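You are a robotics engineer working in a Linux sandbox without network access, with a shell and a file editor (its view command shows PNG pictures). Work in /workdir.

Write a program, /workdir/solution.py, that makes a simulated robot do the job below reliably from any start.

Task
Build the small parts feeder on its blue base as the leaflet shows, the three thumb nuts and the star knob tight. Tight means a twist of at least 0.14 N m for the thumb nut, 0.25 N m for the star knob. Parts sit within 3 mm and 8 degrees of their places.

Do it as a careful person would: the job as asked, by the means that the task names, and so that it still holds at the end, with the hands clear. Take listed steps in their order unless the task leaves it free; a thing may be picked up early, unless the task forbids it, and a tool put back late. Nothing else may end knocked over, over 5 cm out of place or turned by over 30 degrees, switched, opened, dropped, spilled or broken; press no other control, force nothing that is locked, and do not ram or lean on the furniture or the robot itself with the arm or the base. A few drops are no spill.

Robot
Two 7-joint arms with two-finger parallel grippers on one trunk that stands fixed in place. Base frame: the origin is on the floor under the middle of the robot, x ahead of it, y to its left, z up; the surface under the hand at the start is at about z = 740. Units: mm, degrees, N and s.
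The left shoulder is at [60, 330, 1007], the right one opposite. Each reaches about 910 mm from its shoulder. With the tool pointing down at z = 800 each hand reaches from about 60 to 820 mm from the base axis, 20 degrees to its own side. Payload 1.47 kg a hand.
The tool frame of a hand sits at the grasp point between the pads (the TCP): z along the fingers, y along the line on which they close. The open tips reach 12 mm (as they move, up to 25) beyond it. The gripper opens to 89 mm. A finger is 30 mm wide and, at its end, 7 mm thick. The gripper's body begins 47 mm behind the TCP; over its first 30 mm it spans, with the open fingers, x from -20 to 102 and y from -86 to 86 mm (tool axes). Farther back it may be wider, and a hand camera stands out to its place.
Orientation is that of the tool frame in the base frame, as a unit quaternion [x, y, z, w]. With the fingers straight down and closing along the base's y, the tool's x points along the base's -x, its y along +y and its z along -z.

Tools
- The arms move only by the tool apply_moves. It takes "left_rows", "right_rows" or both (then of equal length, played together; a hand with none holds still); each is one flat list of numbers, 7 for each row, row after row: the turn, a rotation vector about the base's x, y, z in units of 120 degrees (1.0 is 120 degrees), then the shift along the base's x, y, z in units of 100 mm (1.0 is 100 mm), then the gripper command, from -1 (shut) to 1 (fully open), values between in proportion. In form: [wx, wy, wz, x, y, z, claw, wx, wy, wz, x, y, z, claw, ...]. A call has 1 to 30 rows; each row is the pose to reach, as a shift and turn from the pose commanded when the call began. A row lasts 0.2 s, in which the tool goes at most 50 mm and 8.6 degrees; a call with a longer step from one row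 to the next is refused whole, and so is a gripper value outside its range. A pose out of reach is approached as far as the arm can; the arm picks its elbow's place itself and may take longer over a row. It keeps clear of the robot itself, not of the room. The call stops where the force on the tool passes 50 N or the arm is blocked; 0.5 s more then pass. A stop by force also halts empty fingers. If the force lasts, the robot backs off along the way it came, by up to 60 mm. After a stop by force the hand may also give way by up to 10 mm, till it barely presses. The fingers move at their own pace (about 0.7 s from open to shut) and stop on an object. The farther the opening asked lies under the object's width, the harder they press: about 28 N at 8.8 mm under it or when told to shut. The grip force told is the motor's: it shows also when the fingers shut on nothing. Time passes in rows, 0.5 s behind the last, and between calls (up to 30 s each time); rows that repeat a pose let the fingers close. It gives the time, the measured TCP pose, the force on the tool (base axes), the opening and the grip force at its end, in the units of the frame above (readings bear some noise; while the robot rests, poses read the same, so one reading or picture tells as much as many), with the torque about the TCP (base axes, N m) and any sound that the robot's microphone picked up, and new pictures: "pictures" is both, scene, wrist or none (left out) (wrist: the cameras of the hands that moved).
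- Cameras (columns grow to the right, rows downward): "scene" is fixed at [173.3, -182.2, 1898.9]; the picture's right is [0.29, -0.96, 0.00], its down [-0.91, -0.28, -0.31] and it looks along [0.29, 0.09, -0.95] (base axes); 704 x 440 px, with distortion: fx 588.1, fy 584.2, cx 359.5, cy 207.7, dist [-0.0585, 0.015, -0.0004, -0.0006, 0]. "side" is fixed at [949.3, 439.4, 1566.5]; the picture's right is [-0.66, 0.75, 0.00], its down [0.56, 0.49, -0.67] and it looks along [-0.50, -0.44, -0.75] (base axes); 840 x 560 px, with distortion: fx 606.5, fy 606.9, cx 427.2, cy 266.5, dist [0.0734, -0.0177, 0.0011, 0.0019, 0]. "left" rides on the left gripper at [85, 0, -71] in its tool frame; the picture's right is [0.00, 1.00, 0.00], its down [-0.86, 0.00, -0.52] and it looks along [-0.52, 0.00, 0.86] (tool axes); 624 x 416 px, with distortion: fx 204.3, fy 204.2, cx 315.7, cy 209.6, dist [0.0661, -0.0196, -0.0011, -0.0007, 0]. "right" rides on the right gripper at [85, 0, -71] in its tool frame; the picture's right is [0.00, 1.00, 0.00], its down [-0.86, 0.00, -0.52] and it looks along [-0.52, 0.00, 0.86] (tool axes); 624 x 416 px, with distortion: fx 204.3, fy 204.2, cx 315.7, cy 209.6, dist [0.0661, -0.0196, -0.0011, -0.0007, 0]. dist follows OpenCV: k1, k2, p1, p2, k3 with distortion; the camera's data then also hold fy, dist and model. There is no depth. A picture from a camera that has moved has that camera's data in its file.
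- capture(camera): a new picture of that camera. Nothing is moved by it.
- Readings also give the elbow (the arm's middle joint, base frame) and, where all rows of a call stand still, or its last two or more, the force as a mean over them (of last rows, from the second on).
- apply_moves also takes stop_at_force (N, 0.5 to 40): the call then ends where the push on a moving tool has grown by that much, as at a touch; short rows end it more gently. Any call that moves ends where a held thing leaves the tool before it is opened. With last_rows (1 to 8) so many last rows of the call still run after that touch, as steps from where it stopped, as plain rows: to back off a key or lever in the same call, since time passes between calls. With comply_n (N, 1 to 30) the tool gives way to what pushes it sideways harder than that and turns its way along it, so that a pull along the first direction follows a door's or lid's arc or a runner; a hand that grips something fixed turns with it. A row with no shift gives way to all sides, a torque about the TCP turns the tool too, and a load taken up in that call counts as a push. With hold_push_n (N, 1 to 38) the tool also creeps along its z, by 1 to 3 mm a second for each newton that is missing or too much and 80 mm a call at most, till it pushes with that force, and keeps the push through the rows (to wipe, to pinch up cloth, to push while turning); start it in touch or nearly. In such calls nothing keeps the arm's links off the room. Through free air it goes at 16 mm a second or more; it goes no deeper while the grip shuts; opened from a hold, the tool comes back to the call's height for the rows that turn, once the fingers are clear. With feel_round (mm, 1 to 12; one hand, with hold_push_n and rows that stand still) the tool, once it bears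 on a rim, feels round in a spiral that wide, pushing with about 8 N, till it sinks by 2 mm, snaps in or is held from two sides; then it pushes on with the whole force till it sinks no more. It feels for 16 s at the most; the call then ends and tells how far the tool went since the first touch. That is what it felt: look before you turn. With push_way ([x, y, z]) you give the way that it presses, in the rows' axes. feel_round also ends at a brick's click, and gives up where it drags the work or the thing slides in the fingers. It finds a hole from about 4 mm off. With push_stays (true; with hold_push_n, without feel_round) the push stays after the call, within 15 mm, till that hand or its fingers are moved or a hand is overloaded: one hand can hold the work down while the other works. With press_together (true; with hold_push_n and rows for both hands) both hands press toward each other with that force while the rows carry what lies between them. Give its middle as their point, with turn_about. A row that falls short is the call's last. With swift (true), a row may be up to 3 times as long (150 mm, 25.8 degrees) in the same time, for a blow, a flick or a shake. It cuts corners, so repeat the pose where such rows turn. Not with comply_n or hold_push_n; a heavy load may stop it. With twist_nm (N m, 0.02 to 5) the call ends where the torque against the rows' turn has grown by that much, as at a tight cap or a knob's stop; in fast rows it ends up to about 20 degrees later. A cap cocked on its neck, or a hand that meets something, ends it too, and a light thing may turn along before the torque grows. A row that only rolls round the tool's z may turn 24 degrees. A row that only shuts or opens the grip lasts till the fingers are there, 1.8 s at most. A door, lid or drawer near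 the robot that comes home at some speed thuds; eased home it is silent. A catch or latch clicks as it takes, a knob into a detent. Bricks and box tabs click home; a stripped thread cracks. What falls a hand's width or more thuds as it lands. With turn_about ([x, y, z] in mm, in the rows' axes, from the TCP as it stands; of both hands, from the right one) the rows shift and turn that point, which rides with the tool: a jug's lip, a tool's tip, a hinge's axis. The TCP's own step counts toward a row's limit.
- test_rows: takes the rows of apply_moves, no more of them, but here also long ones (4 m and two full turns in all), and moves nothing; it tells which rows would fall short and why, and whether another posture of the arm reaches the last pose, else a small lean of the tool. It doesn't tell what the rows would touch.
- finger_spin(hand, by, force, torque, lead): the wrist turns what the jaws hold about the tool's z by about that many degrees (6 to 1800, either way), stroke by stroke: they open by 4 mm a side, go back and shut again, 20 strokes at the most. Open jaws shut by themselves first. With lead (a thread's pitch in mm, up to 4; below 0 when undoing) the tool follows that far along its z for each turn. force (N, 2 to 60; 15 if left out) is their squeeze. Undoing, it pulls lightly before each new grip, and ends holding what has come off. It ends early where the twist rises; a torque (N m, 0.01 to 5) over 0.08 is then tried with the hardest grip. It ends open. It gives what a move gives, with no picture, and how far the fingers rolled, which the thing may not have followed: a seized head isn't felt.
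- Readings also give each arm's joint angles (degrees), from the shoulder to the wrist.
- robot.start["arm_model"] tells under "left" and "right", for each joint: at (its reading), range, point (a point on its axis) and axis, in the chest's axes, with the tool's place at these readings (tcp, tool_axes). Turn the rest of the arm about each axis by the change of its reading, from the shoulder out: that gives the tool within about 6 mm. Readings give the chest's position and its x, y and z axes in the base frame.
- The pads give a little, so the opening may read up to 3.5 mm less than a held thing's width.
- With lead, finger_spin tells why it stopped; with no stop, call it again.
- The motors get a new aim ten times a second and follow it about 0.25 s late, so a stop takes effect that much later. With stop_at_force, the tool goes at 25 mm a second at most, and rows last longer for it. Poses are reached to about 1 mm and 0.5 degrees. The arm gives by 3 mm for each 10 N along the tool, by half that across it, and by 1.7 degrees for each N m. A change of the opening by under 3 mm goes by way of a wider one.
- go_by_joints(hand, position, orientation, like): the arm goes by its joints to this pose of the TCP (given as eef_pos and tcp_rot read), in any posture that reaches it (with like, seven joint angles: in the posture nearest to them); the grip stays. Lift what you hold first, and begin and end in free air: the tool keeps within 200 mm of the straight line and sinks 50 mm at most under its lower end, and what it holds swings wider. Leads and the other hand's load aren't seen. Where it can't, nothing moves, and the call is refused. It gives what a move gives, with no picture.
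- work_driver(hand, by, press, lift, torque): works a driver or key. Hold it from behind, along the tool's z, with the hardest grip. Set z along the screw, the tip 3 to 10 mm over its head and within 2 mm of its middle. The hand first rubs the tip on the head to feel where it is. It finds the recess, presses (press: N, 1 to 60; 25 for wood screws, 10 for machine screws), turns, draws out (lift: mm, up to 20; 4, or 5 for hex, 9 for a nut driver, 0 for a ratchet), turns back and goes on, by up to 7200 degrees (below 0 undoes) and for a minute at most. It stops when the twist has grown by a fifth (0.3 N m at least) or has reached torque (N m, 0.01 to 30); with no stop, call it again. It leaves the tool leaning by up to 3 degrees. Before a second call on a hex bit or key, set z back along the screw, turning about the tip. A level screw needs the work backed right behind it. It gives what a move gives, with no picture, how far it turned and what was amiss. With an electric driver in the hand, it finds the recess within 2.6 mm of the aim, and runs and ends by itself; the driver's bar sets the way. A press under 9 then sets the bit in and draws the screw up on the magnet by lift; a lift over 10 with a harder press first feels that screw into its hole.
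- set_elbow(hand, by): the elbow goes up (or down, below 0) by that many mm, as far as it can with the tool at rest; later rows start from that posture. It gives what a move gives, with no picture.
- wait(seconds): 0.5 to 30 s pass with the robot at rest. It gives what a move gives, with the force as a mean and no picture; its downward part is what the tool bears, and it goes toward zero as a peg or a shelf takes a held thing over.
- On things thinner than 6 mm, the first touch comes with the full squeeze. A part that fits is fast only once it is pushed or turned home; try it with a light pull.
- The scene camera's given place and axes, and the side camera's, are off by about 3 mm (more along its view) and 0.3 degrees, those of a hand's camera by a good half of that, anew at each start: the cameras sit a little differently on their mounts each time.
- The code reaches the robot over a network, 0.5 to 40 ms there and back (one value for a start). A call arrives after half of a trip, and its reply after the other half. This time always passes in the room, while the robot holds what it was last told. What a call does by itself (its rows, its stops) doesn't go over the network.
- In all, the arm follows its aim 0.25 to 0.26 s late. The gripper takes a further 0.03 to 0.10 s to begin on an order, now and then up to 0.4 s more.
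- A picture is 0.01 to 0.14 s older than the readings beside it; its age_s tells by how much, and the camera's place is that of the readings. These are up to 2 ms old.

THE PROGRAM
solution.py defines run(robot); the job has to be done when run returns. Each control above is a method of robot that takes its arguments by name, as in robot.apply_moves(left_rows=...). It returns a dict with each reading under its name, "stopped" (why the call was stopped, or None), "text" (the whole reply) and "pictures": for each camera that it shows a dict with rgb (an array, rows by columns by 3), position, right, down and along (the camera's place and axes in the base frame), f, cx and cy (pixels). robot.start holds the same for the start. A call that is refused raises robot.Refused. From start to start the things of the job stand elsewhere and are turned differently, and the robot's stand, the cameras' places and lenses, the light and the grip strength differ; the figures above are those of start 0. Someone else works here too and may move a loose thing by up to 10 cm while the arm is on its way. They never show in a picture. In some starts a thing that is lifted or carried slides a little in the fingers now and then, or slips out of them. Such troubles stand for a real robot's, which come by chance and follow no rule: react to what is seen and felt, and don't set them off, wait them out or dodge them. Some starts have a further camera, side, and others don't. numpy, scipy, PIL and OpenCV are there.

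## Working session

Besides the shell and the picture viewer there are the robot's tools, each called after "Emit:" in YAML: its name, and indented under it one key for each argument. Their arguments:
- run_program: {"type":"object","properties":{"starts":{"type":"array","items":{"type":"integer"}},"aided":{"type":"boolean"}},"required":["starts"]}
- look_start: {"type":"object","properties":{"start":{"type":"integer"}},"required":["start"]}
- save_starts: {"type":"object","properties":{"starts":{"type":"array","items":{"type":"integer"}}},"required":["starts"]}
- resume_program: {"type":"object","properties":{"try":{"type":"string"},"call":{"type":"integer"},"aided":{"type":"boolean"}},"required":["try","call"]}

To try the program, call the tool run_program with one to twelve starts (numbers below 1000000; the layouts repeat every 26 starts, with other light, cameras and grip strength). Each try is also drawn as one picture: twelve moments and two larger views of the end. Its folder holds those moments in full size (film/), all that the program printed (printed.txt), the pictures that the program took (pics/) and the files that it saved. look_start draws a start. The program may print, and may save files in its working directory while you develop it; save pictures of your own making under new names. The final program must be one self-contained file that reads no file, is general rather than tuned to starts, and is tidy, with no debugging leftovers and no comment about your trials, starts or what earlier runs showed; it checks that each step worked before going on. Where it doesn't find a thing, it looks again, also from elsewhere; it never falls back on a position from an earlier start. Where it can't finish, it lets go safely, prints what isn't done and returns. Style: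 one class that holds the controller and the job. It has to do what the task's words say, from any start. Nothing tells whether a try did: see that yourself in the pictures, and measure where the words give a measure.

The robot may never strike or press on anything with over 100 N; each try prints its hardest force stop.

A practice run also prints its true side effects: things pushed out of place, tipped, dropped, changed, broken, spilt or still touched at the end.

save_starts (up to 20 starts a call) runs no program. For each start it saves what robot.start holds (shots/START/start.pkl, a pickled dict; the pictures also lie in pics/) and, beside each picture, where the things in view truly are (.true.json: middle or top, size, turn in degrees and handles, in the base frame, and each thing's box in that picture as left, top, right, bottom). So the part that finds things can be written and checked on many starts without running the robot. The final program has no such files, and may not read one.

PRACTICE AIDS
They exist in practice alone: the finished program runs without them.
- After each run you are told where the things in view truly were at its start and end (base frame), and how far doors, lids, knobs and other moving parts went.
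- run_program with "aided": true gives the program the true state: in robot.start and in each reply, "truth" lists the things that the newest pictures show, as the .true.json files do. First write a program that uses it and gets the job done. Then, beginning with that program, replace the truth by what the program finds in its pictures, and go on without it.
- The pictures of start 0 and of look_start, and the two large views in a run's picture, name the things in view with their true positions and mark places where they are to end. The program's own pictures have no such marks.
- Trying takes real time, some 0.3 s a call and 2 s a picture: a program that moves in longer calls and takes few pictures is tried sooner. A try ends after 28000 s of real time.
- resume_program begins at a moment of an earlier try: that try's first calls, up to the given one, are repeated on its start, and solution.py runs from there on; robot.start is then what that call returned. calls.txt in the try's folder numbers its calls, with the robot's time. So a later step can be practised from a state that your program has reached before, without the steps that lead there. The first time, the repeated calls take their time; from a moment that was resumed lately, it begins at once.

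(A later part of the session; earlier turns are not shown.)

```bash
cd /workdir && ls && wc -l src/*.py
```

```text
ba.py
ba0.py
boot.py
boot0.pkl
boot1.pkl
build.py
caltest.py
collect_main.py
dbg1.py
dev_tail.py
ds.py
e1.py
ed.py
ei.py
es.py
es2.py
ev.py
exp_curve.py
exp_push.py
fit0.py
fit1.py
fit2.pkl
fit2.py
fit3.py
fit4.pkl
fit4.py
fit5.pkl
fit5.py
fit6.py
geo.py
inject.py
leaf.py
learn.py
lg.py
lib.py
lib0.py
mock.py
mon.log
mon.sh
mont.py
o1.txt
o2.txt
ortho.py
pics
plantest.py
q1.py
q2.py
q3.py
q4.py
q5.py
q6.py
resume.py
runs
short.py
shots
show1.py
solution.py
speed.py
src
src_old1
src_old2
src_old3
src_old4
src_old5
start0
sv.py
t1.py
t2.py
t3.py
t4.py
t5.py
t6.py
t7.py
tr.py
tv.py
v
vdev.py
x1.py
x10.py
x11.py
x12.py
x2.py
x3.py
x4.py
x5.py
x6.py
x7.py
x8.py
x9.py
y1.py
y2.py
y3.py
y4.py
y5.py
y6.py
y7.py
y8.py
y9.py
z1.py
z2.py
z3.py
   359 src/a_geometry.py
   140 src/b_arm.py
   166 src/c_camera.py
   358 src/d_search.py
   175 src/e_job.py
   187 src/m_motion.py
   208 src/n_look.py
   110 src/o_plan.py
   302 src/p_work.py
  2005 total
```

```bash
cd /workdir && cat src/p_work.py
```

```text
    # ------------------------------------------------------------ handling

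    def pick(self, thing, move):
        """Take a thing and lift it clear. True if it is in the hand."""
        self.use(move.hand)
        tool = move.take.tool
        ready = tool @ pose(z=-BACK_OFF)
        if not self.travel(self.hover_over(ready)):
            return False
        quality, shown = self.match(thing, [self.snap()])
        if shown > 0.3 and quality < 0.15:
            return False
        for other in self.things:
            other.checked = False
        self.claw[self.hand] = move.take.opening
        self.glide(raised(ready, 10))
        arrived = self.glide(ready, 5, stop_at_force=8)
        if arrived:
            self.settle(ready, 1.2)
            if self.shift(tool[:3, 2] * BACK_OFF, 5, stop_at_force=8):
                self.settle(tool, 0.8)
            arrived = norm(self.tool()[:3, 3] - tool[:3, 3]) < 2.5
        if arrived:
            slide = apply(inverse(self.tool()), apply(thing.pose, move.grip.point)) - apply(inverse(move.grip.pose), move.grip.point)
            self.set_claw(0)
        if not (arrived and self.holding(move.grip)):
            self.withdraw(move.take.opening)
            return False
        self.held, thing.grip = thing, move.grip
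        thing.grasp = thing.taken = shifted(inverse(move.grip.pose), slide * (1, 0, 1))
        self.shift((0, 0, 12), 4, stop_at_force=25)
        self.rise()
        return True

    def withdraw(self, opening):
        """Open the hand and draw it back into free air."""
        if self.held:
            self.held.pose, self.held = self.tool() @ self.held.grasp, None
        self.set_claw(opening)
        self.shift(-self.tool()[:3, 2] * BACK_OFF, 8)
        self.rise()

    def carry_over(self, goal, height):
        """Bring the held thing to a height above a pose. True if there was a way."""
        tool = raised(goal @ inverse(self.held.grasp), height)
        if not self.travel(self.hover_over(raised(tool, -15))):
            return False
        self.sight()
        tool = raised(goal @ inverse(self.held.grasp), height)
        self.glide(raised(tool, 12))
        self.glide(tool, 5, stop_at_force=4)
        return True

    def sight(self):
        """Correct the held thing's pose in the hand by a new view; it may have slid down or tipped. Gives the view."""
        thing, view, tool = self.held, self.snap(), self.tool()
        model, fingers, by_rim = thing.model, view.covers[:8], thing.grip.width < 5
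        start, pivot = tool @ thing.taken, frame(thing.grip.pose[:3, :3], thing.grip.point)
        down = unit(tool[:3, 1] * tool[2, 1] - (0, 0, 1))
        tilts = range(-12, 13, 3)
        trials = np.array([shifted(start, slide * down) @ pivot @ pose(pitch=pitch, roll=roll) @ inverse(pivot)
                           for slide in np.arange(-3, 20, 1.5) for pitch in tilts for roll in (tilts if by_rim else [0])])

        def fit(seed, across, along):
            leeway = (across, 0.3, along, 3 if by_rim else 0.3, 1, 0.3)
            return refine(model, seed, [view], (4, 3, 2, 1.5, 1, 0.7), leeway, fingers, pivot=pivot)

        places = [fit(seed, 1.5, 0.3) for seed in [start, *distinct(model, trials, rate(model, trials, [view], 1), 5, 3)]]
        slid = fit(start, 0.3, 3)
        if (start @ pivot - slid @ pivot)[2, 3] > 1.5:
            places[0] = slid
        totals, shown = np.transpose([judge(model, place, [view], fingers) for place in places])
        best = totals.argmax() if totals.max() > max(1.4 * totals[0] + 0.22 * shown[0], 0.6 * shown[0]) else 0
        thing.grasp = inverse(tool) @ places[best]
        if best:
            thing.taken = thing.grasp
        return view

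    def lower(self, goal, beyond):
        """Lower the held thing until it touches, a little beyond a goal at the most, whether it has slid or not."""
        end = min((goal @ tool)[2, 3] for tool in (inverse(self.held.grasp), self.held.grip.pose)) - beyond
        self.shift((0, 0, end - self.aim[self.hand][2, 3]), 2, stop_at_force=3)

    def set_down(self, goal, opening):
        """Put the held thing on the table or a holder. True if there was a way."""
        if not self.carry_over(goal, 8):
            return False
        self.swing_to(raised(goal @ inverse(self.held.grasp), 8), self.joints())
        self.lower(goal, 0.5)
        self.withdraw(opening)
        return True

    def rub(self, radius):
        """Slide the held part about under a light push, out along a spiral and back, so that it drops into its seat."""
        share = np.arange(1, 31) / 30
        size, angle = radius * np.minimum(1.3 * np.sin(np.pi * share), 1), 7 * np.pi * share
        start = self.aim[self.hand] @ self.held.grasp
        path = [start @ pose(r * np.cos(a), r * np.sin(a), yaw=r / 2 * np.sin(1.6 * a)) for r, a in zip(size, angle)]
        self.send([place @ inverse(self.held.grasp) for place in path], hold_push_n=4, push_way=[0, 0, -1])

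    def insert(self, goal, carrier):
        """Bring the held part down into its seat. True if it went in."""
        thing, part = self.held, PARTS[self.held.name]
        home, seat, clear = carrier.pose, inverse(carrier.pose) @ goal, part.entry + 3
        if not self.carry_over(goal, clear + 2):
            return False

        def gap():
            return (self.tool() @ thing.grasp)[2, 3] - goal[2, 3] - part.short

        for radius in (1.3, 1.8, 2.3, 3, 1.8, 4):
            views, load = [self.sight()], moved(thing.model.solids, self.tool() @ thing.grasp)
            if norm(difference(thing.grasp @ thing.grip.pose, np.eye(4))[3:]) > 5:
                return False
            self.move_feeder(home @ inverse(carrier.pose))
            self.track(carrier, views, *load)
            if carrier is self.base and len(self.feeder()) < 5 and self.gone(carrier, views, *load):
                carrier.lost = True
                return False
            self.swing_to(raised(carrier.pose @ seat @ inverse(thing.grasp), clear), self.joints())
            self.lower(raised(goal, 0 if part.thread else part.short), 1.5)
            for _ in range(3):
                before = gap()
                if before > 1.5:
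                    self.rub(radius)
                if gap() > before - 1:
                    break
            if gap() < np.clip((part.entry - part.short) / 2, 1.5, 5):
                break
            self.shift((0, 0, clear + 3 - gap() - part.short), 4)
        else:
            return False
        if part.push:
            self.stay(4, hold_push_n=part.push, push_way=[0, 0, -1])
            self.shift((0, 0, 0.3 * part.push))
        return True

    def free_roll(self, tool, opening, cloud):
        """The least and the greatest roll that the open hand can make at a pose, 150 degrees apart at the most."""
        def free(roll):
            return (abs(self.joints()[6] + SIDE[self.hand] * roll) < 165
                    and finger_room(opening, apply(inverse(tool @ pose(yaw=roll)), cloud.data)) > 3)

        low, high = (way * len(list(itertools.takewhile(free, way * np.arange(1, 16)))) for way in (-10, 10))
        low = max(low, min(-70, high - 150))
        return low, min(high, low + 150)

    def tighten(self, goal, tight, squeeze):
        """Start the held nut or knob on its thread and run it down stroke by stroke. Once it is snug, slow strokes with
        the hardest grip draw it tight; while the fingers slip, less margin is asked of each. True if it came to a stop."""
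        thing, hand, cloud = self.held, self.hand, self.cloud()
        start, opening = self.tool() @ thing.grasp, np.ptp(thing.model.corners[:, 0]) + 8
        yaw = bearing(self.tool()[:3, 1]) - 90
        tool = pose(*(start + goal)[:2, 3] / 2, (goal @ thing.grip.pose)[2, 3], yaw=yaw) @ DOWN
        low, high = self.free_roll(tool, opening, cloud)

        def stroke(closed, end, step, limit):
            self.claw[hand] = opening
            self.roll_to(tool @ pose(yaw=low), 23)
            self.claw[hand] = closed
            turned = self.roll_to(raised(tool, -0.6) @ pose(yaw=end), step, twist_nm=limit)
            tool[:2, 3] += np.clip(np.multiply(self.reading[f"{hand}_wrist_force"][:2], 0.06), -0.5, 0.5)
            return not turned and self.holding(thing.grip)

        rolls = [*range(0, low, -8), *range(low, high + 1, 8)]
        self.send([start @ pose(yaw=-roll) @ inverse(thing.grasp) for roll in rolls], hold_push_n=4, push_way=[0, 0, -1])
        thing.pose, self.held, rounds = goal, None, 0
        self.set_claw(opening)
        self.swing_to(tool @ pose(yaw=rolls[-1]), self.joints())
        for _ in range(6000 // (high - low + 20)):
            if stroke(thing.grip.width - squeeze, high, 23, 0.1):
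                rounds += 1
                if any(stroke(0, min(high, low + 70), 4, margin * tight) for margin in (1.4, 1.3, 1.2, 1.12, 1.05)):
                    return True
            if not self.holding(thing.grip):
                break
            if rounds == 3:
                print(f"The {thing.name} is as tight as the fingers can turn it; they slip at about the twist asked for.")
                return True
        return False

    def seated(self, thing, step):
        """Whether a thing's pose is that of a step's seat; if so it is noted as built in."""
        seat = self.named(step.carrier)[0].pose @ step.seat
        off = difference(thing.pose, nearest_alike(thing.model, seat, thing.pose))
        square = norm(off[3:5]) < 1 + 60 / thing.model.radius and (abs(off[5]) < 6 or PARTS[thing.name].thread)
        if square and norm(off[:2]) < 2.2 and abs(off[2]) < 2:
            thing.pose, thing.step = shifted(seat @ pose(yaw=off[5]), (*off[:2], 0)), step
        return thing.step is not None

    def verify(self, steps, things):
        """Look whether parts sit in the seats of their steps."""
        views = self.look_at(things[0], 2) if len(things) == 1 else self.look_at(self.base, 3)
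        self.track(self.named(steps[0].carrier)[0], views)
        for step, thing in zip(steps, things):
            others, thing.step = self.solids(thing), None
            places = [polish(thing.model, thing.pose, views, others, tumbled) for tumbled in (False, True)]
            thing.pose, thing.quality = likeliest(thing.model, places, views, others)
            if thing.quality < 0.5 * PARTS[thing.name].sure or not self.seated(thing, step):
                self.locate(thing)
                self.seated(thing, step)

    # ------------------------------------------------------------ the job

    def loose(self):
        return [thing for thing in self.things[1:] if thing.name in PARTS and thing.step is None]

    def on_feeder(self, thing):
        return norm(apply(inverse(self.base.pose), apply(thing.pose, thing.model.cloud))[:, :2]).min() < 84

    def choose(self, step):
        """The thing to handle next for a step, the part itself or what is in its way; its seat, if it
        is to go there; and the move for it. None if nothing can be gripped."""
        seat = self.named(step.carrier)[0].pose @ step.seat
        parts = sorted((thing for thing in self.loose() if thing.name == step.name),
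                       key=lambda thing: (not self.on_feeder(thing), lean(thing.pose) > 9, norm(thing.pose[:3, 3] - seat[:3, 3])))
        intruders = [thing for thing in self.loose()
                     if self.on_feeder(thing) and (thing is not parts[0] or thing.name == "drive plate")]
        options = [(thing, None) for thing in intruders] + [(thing, seat) for thing in parts]
        for thing, goal in options:
            if move := self.plan(thing, goal):
                return thing, goal, move
        for thing, goal in options:
            for other in sorted(self.loose(), key=lambda other: norm(other.pose[:3, 3] - thing.pose[:3, 3]))[1:4]:
                if move := self.plan(thing, goal, other) and self.plan(other, None):
                    return other, None, move
        for thing, _ in options:
            thing.lost = True
        return None

    def plan(self, thing, goal, *but):
        """A move that takes a thing to its seat if there is one; else to a better place on the table, or None."""
        fit = None if goal is None else self.plan_fit(thing, goal, *but)
        return fit if fit and fit.take.failed < 2 else self.plan_rest(thing, *but) or fit

    def lost(self):
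        return [thing for thing in [self.base] + self.loose() if thing.lost]

    def advance(self, step):
        """Make one move toward a step of the leaflet."""
        while self.lost():
            self.use(self.nearest_hand(self.lost()[0].pose))
            self.locate(self.lost()[0])
        plate, inner = self.named("drive plate")[0], self.feeder()[1:]
        if inner and not self.on_feeder(plate) and (self.shaken or step.name == plate.name):
            self.verify([thing.step for thing in inner], inner)
            self.shaken = False
        if step is not self.open_steps()[0] or not (choice := self.choose(step)):
            return
        thing, goal, move = choice
        self.use(move.hand)
        self.locate(thing)
        if self.lost() or not (move := self.plan(thing, goal)):
            return
        origin, thread = thing.pose, PARTS[thing.name].thread
        if not self.pick(thing, move):
            self.failures.append((move.hand, move.take.tool))
        elif move.fits and self.insert(move.goal, self.named(step.carrier)[0]):
            tight = thread and self.tighten(move.goal, **thread)
            self.withdraw(move.leave.opening)
            thing.pose = move.goal
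            self.verify([step], [thing])
            if thread and norm(thing.pose[:2, 3] - move.goal[:2, 3]) < 4 and not (tight and thing.step):
                thing.step = None
                raise RuntimeError(f"the {thing.name} does not run down tight on its thread")
        elif move.fits or not self.set_down(move.goal, move.leave.opening):
            self.failures.append((move.hand, move.leave.tool))
            self.rise()
            if not self.set_down(origin, move.take.opening):
                raise RuntimeError(f"there is no free way for the {thing.name}")

    def open_steps(self):
        return [step for step in STEPS if not any(thing.step is step for thing in self.things)]

    def build(self):
        tries = []
        try:
            self.survey()
            while steps := self.open_steps():
                tries.append(steps[0])
                if sum(step is steps[0] for step in tries) > 12:
                    raise RuntimeError(f"the {steps[0].name} would not go in")
                try:
                    self.advance(steps[0])
                except InterruptedError:
                    self.withdraw(self.opening() + 14)
        except (RuntimeError, self.robot.Refused) as trouble:
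            print(f"Stopped: {trouble}. Not done: {', '.join(step.name for step in self.open_steps())}.")
            self.let_go()
        self.travel(PARK[self.hand])

    def let_go(self):
        """Lower what is in the hand until something bears it, and leave it there."""
        thing, self.held = self.held, None
        if thing:
            self.shift((0, 0, TABLE - lowest(thing.model, self.tool() @ thing.grasp)), 4, stop_at_force=4)
            self.withdraw(self.opening() + 14)


def run(robot):
    FeederBuilder(robot).build()
```

```bash
cd /workdir && cat src/o_plan.py src/b_arm.py
```

```text
    # ------------------------------------------------------------ planning

    def effort(self, hand, tool, grip, cloud):
        """What it costs a hand to work at a pose, and how wide it may open there; None if it cannot."""
        tips = lowest_tip(tool, grip.width)
        joints = posture(hand, tool) if lowest_corner(tool) > TABLE + 6 and tips > TABLE + 0.45 else None
        ready = tool @ pose(z=-BACK_OFF)
        if joints is None or posture(hand, ready) is None or posture(hand, raised(ready, 70)) is None:
            return None
        arm = arm_balls(skeleton(hand, joints)[0])
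        if (np.minimum(cloud.query(arm[:, :3])[0], arm[:, 2] - TABLE) - arm[:, 3]).min() < 5:
            return None
        balls = hand_balls(OPEN)
        from_trunk = least_gap(np.vstack([np.c_[apply(tool, balls[:, :3]), balls[:, 3]], arm[-5:]]), TRUNK)
        if from_trunk < 10:
            return None
        failed = sum(name == hand and norm(difference(tool, place)) < 20 for name, place in self.failures)
        cost = strain(joints) / 2 + 1 / (0.5 + tips - TABLE) + max(40 - from_trunk, 0) / 5 + 5 * failed
        points, options = apply(inverse(tool), cloud.data[norm(cloud.data - apply(tool, (0, 0, -90))) < 200]), []
        back = np.array([0, 0, BACK_OFF])
        passed = np.vstack([points + way for way in (0, back / 2, back, back - 25 * tool[2, :3], back - 60 * tool[2, :3])])
        shut = finger_room(grip.width, points)
        for gap in (7, 4, 2.5) if shut > 0.4 else ():
            room = min(shut, finger_room(grip.width + 2 * gap, passed))
            if room > 0.4:
                options.append((cost + 4 / (0.5 + room) + 4 / gap, grip.width + 2 * gap))
            if room > min(3, shut - 0.1):
                break
        return Record(cost=min(options)[0], opening=min(options)[1], joints=joints, tool=tool, failed=failed) if options else None

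    def pickups(self, thing, grip, cloud):
        """The ways to take a thing by a grip, one for each hand that can."""
        tool, own = thing.pose @ grip.pose, apply(inverse(grip.pose), thing.model.cloud)
        for hand in HANDS if workable(tool) else ():
            take = self.effort(hand, tool, grip, cloud)
            if take and min(finger_room(take.opening, np.vstack([own, own + (0, 0, BACK_OFF)])), finger_room(grip.width + 7, own)) > 0.5:
                cost = grip.cost + take.cost + 6 * abs(tool[2, 1]) + 0.7 * (hand != self.hand)
                yield Record(hand=hand, grip=grip, take=take, cost=cost)

    def plan_fit(self, thing, seat, *but):
        """The best way to take a thing straight to its seat, or None."""
        cloud, known, best = self.cloud(thing, *but), {}, None
        short = 0 if PARTS[thing.name].thread else PARTS[thing.name].short
        for grip in sorted((grip for grip in PARTS[thing.name].grips if grip.fits), key=lambda grip: grip.cost):
            if best and grip.cost > best.grip.cost and grip.cost + 4 > best.cost:
                break
            for move, place in itertools.product(self.pickups(thing, grip, cloud), alike(thing.model, seat)):
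                tool = raised(place, short) @ grip.pose
                key = (move.hand, *tool.round(1).ravel())
                if key not in known:
                    known[key] = self.effort(move.hand, tool, grip, cloud)
                best = cheaper(best, move, known[key], place, True)
        return best

    def free_spots(self, thing, cloud, hand):
        """Bare places on the table for a hand to put a thing, in reach of the hand nearest to the base; and their costs."""
        grid = grid_over(self.area + np.outer((1, -1), (1, 1)) * (35 + thing.model.radius / 2), 10, TABLE).reshape(-1, 3)
        room = cKDTree(cloud.data[:, :2]).query(grid[:, :2])[0] - 0.9 * thing.model.radius
        builder = min(HANDS, key=lambda name: norm(SHOULDER[name] - self.base.pose[:3, 3]))
        own, other = (norm((grid - SHOULDER[name])[:, :2]) for name in (hand, builder))
        costs = 120 / np.maximum(room, 1) + (norm(grid - thing.pose[:3, 3]) + norm(grid - self.base.pose[:3, 3])) / 400
        edge = np.abs(grid[:, None, :2] - self.area).min((1, 2))
        costs += np.maximum(own - 680, 0) / 30 + np.maximum(other - 620, 0) / 30 + np.maximum(160 - edge, 0) / 25
        usable = np.flatnonzero((room > 12) & (np.minimum(own, other) > 280) & (own < 830) & (other < 690))
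        spots = []
        for index in usable[np.argsort(costs[usable])]:
            if len(spots) < 14 and all(norm(grid[index] - spot) > 60 for spot, _ in spots):
                spots.append((grid[index], costs[index]))
        return spots

    def releases(self, thing, as_it_lies):
        """Grips with poses over the origin in which they can let a thing go, and their costs, the cheapest
        first. These leave it upright or nearer to that, or else as it lies now."""
        now, flat, found = lean(thing.pose), flattened(thing.pose), []
        for grip in (grip for grip in PARTS[thing.name].grips if workable(thing.pose @ grip.pose)):
            turns = [(pose(pitch=tilt * sign) @ pose(yaw=-grip.yaw), tilt % 90 / 10 + 20 * (tilt > 45))
                     for tilt in PARTS[thing.name].leans for sign in (1, -1) if tilt == 0 < sign or 0 < tilt < now - 40]
            for place, cost in [(flat, 0)] if as_it_lies else turns:
                tool = place @ grip.pose
                if workable(tool):
                    rest = 0.5 - lowest(thing.model, place)
                    height = max(rest, 1.5 - lowest_tip(tool, grip.width), 7 - lowest_corner(tool))
                    cost += (height - rest) / 1.5 + 2 * (2 + tool[2, 2] + (thing.pose @ grip.pose)[2, 2])
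                    found += [(cost, grip, raised(place, height))] * int(height < rest + 6)
        return sorted(found, key=lambda release: release[0] + release[1].cost)

    def plan_rest(self, thing, *but):
        """The best way to put a thing on a free spot, or None. If it cannot be raised from
        where it lies, it is moved and turned so that it can."""
        cloud, best = self.cloud(thing, *but), None
        spots = {hand: self.free_spots(thing, cloud, hand) for hand in HANDS}

        @functools.cache
        def leads_on(x, y, yaw):
            there = new_thing(thing.name, pose(x, y, yaw=yaw) @ flattened(thing.pose), 0)
            there.pose = raised(there.pose, TABLE - lowest(thing.model, there.pose))
            return any(move.cost < 12 for _, grip, _ in self.releases(there, False) for move in self.pickups(there, grip, cloud))

        for as_it_lies in (False, True)[:1 + int(lean(thing.pose) > 9)]:
            for cost, grip, place in [] if best else self.releases(thing, as_it_lies):
                if best and cost + grip.cost + 8 > best.cost:
                    break
                for move in self.pickups(thing, grip, cloud):
                    for (spot, toll), yaw in itertools.product(spots[move.hand], ROUND):
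                        promising = best is None or cost + move.cost + toll + 2.5 < best.cost
                        if promising and (not as_it_lies or leads_on(*spot[:2], yaw)):
                            goal = pose(*spot, yaw=yaw) @ place
                            best = cheaper(best, move, self.effort(move.hand, goal @ grip.pose, grip, cloud), goal, False, cost + toll)
        return best


# ---------------------------------------------------------------- the arms

TABLE = 740
FLOOR = TABLE + 92
HANDS = ("left", "right")
SIDE = {"left": -1, "right": 1}
OTHER = {"left": "right", "right": "left"}
SHOULDER = {hand: np.array([60, -330 * side, 1007]) for hand, side in SIDE.items()}
TRUNK = np.array([(0, y, 1007, 110) for y in (-130, 0, 130)] + [(0, 0, z, 80) for z in range(700, 1400, 70)]
                 + [(*SHOULDER[hand][:2], z, 60) for hand in HANDS for z in range(760, 1000, 40)])
LIMITS = np.array([(-175, 175), (-116, 118), (-175, 175), (-3, 181), (-175, 175), (-95, 178), (-175, 175)])
UPPER_ARM, FOREARM, WRIST = np.array([(52.5, 0, 293), (-77.5, 0, 342.5), (-76, 0, 246.8)])
HAND_CAMERA = pose(85.1, 0, -70.5, pitch=-31.14) @ pose(yaw=90)
OPEN = 89
PAD = 16
BACK_OFF = 18
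PARK = {hand: pose(250, -520 * side, 1050, yaw=180 - 45 * side) @ DOWN for hand, side in SIDE.items()}


def tip_depth(opening):
    """How far the fingertips reach beyond the TCP."""
    return np.sqrt(55 ** 2 - (opening / 2 - 8.7) ** 2) - 29.7


@functools.lru_cache
def gripper(opening):
    """The boxes of the hand in its tool frame: pairs for the fingers, then the body, the wrist and the camera."""
    tip, half = tip_depth(opening), opening / 2
    parts = [(PAD, (half, half + 7), (tip - 42, tip)), (8, (half, half + 12), (tip - 42, tip - 16)),
             (14, (half, half + 33), (tip - 68, tip - 42)), (22, (0, 58 + 0.31 * opening), (-90, -47))]
    return ([box(x, side * np.array(y), z, "black") for x, y, z in parts for side in (-1, 1)]
            + [box(28, 55, (-110, -75), "white"), box(38, 53, (-160, -110), "white"),
               box(44, 44, (-290, -160), "white"), box((68, 104), 22, (-105, -57), "black"),
               box((30, 88), 15, (-138, -92), "black")])


HAND_CORNERS = np.vstack([line for s in gripper(45)[4:] for line in outline(s)])


def finger_room(opening, points):
    """The least distance of the hand from points in its tool frame, up to 10 mm."""
    x, y, z = np.abs(points[:, 0]), np.abs(points[:, 1]), points[:, 2]
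    points = points[(y < opening / 2 + 20) & (x < 26) & (z < 35) | (y < 95) & (x < 114) & (z < -10) & ((x < 32) | (z < -47))]
    centres, halves = (np.array(part)[..., None] for part in zip(*((s.place[:3, 3], s.size) for s in gripper(opening))))
    over = np.abs(points.T - centres) - halves
    return (np.sqrt((np.maximum(over, 0) ** 2).sum(1)) + np.minimum(over.max(1), 0)).min(initial=10)


def lowest_corner(tool):
    """The height of the hand's lowest point behind the fingers."""
    return (HAND_CORNERS @ tool[2, :3]).min() + tool[2, 3]


def lowest_tip(tool, width):
    """The height of the fingers' lowest point as they close on a width."""
    return tool[2, 3] + tool[2, 2] * tip_depth(width) - PAD * abs(tool[2, 0]) - (width / 2 + 12) * abs(tool[2, 1])


def skeleton(hand, joints):
    """The bends of the arm from the shoulder to the flange, and the pose of the tool."""
    q = np.asarray(joints) * ([SIDE[hand], 1] * 4)[:7]
    upper = turn(2, q[0]) @ turn(1, q[1]) @ turn(2, q[2])
    fore = upper @ turn(1, q[3])
    last = fore @ turn(2, q[4]) @ turn(1, q[5])
    links = [SHOULDER[hand], upper @ UPPER_ARM, fore @ FOREARM, last @ (WRIST * (1, 0, 0)), last @ (0, 0, 97)]
    bends = np.cumsum(links, 0)
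    return bends, frame(last @ turn(2, q[6] + 180), bends[2] + last @ WRIST)


def postures(hand, tool):
    """Joint angles that give a tool pose: up to four for each angle of the last joint."""
    def angle(y, x):
        return np.degrees(np.arctan2(y, x))

    side = SIDE[hand]
    roll = np.tile(np.arange(-171.0, 172, 3), 2)
    branch = np.repeat([1, -1], len(roll) // 2)
    last = tool[:3, :3] @ turn(2, -180 - side * roll)
    reach = tool[:3, 3] - last @ WRIST - SHOULDER[hand]
    way, axis = unit(reach), last[:, :, 1]
    along = (axis * way).sum(1)
    across = axis - way * along[:, None]
    upper, fore = norm(UPPER_ARM), norm(FOREARM)
    with np.errstate(invalid="ignore", divide="ignore"):
        bend = 22.91 + np.degrees(np.arccos((norm(reach) ** 2 - upper ** 2 - fore ** 2) / (2 * upper * fore)))
        span = UPPER_ARM + turn(1, bend) @ FOREARM
        slope = angle(span[:, 0], span[:, 2])
        cosine = -along / norm(across) / np.tan(np.radians(bend - slope))
        plane = unit(across) * cosine[:, None] + np.cross(way, unit(across)) * (branch * np.sqrt(1 - cosine ** 2))[:, None]
    a = np.stack([plane, np.cross(way, plane), way], 2) @ turn(1, -slope)
    b = (a @ turn(1, bend)).transpose(0, 2, 1) @ last
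    q = np.c_[side * angle(a[:, 1, 2], a[:, 0, 2]), angle(norm(a[:, :2, 2]), a[:, 2, 2]),
              side * angle(a[:, 2, 1], -a[:, 2, 0]), bend, side * angle(-b[:, 0, 1], b[:, 1, 1]),
              angle(-b[:, 2, 0], b[:, 2, 2]), roll]
    q = np.vstack([q, wrap(q * (1, -1, 1, 1, 1, 1, 1) + (180, 0, 180, 0, 0, 0, 0))])
    return q[((q > LIMITS[:, 0] + 3) & (q < LIMITS[:, 1] - 3)).all(1)]


def strain(joints):
    """How awkward postures are: elbow off the top, joints near their stops, a stretched arm or wrist."""
    q = np.asarray(joints).T
    room = np.minimum(joints - LIMITS[:, 0], LIMITS[:, 1] - joints)
    return ((q[2] / 50) ** 2 + (q[4] / 120) ** 2 + (np.maximum(25 - room, 0) ** 2).sum(-1) / 100
            + (np.maximum(25 - np.abs(q[5]), 0) / 12) ** 2 + (np.maximum(55 - q[3], 0) / 12) ** 2
            + (np.maximum(np.abs(q[0]) - 80, 0) / 15) ** 2 + (np.maximum(np.abs(q[4]) - 95, 0) / 15) ** 2)


def posture(hand, tool):
    """The most comfortable joint angles for a tool pose, or None if it is out of reach."""
    found = postures(hand, tool)
    if len(found) == 0 or strain(found).min() > 8:
        return None
    return found[strain(found).argmin()]


def arm_balls(bends):
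    """Rows of centre and radius that cover the links of an arm."""
    return np.array([(*centre, radius) for a, b, radius in zip(bends, bends[1:], (90, 80, 58, 50))
                     for centre in np.linspace(a, b, int(norm(b - a) / 50) + 2)])


def hand_balls(opening):
    """Rows of centre and radius that cover the hand, in its tool frame."""
    tip, half = tip_depth(opening), opening / 2
    pairs = [(-8, half + 4, tip - 9, 13), (8, half + 4, tip - 9, 13), (0, half + 6, tip - 30, 20),
             (0, half + 17, tip - 55, 25), (0, half / 2 + 35, -70, 32), (0, 22, -80, 38), (0, 18, -130, 48)]
    return np.array([(x, side * y, z, r) for x, y, z, r in pairs for side in (-1, 1)]
                    + [(86, 0, -80, 33), (58, 0, -115, 30)])


def least_gap(balls, others):
    return (norm(balls[:, None, :3] - others[:, :3]) - balls[:, 3:] - others[:, 3]).min()


def between(a, b, share):
    """The pose a share of the way from a to b, along a straight line and the shortest turn."""
    step = difference(b, a) * share
    return frame(twist(step)[:3, :3] @ a[:3, :3], a[:3, 3] + step[:3])
```

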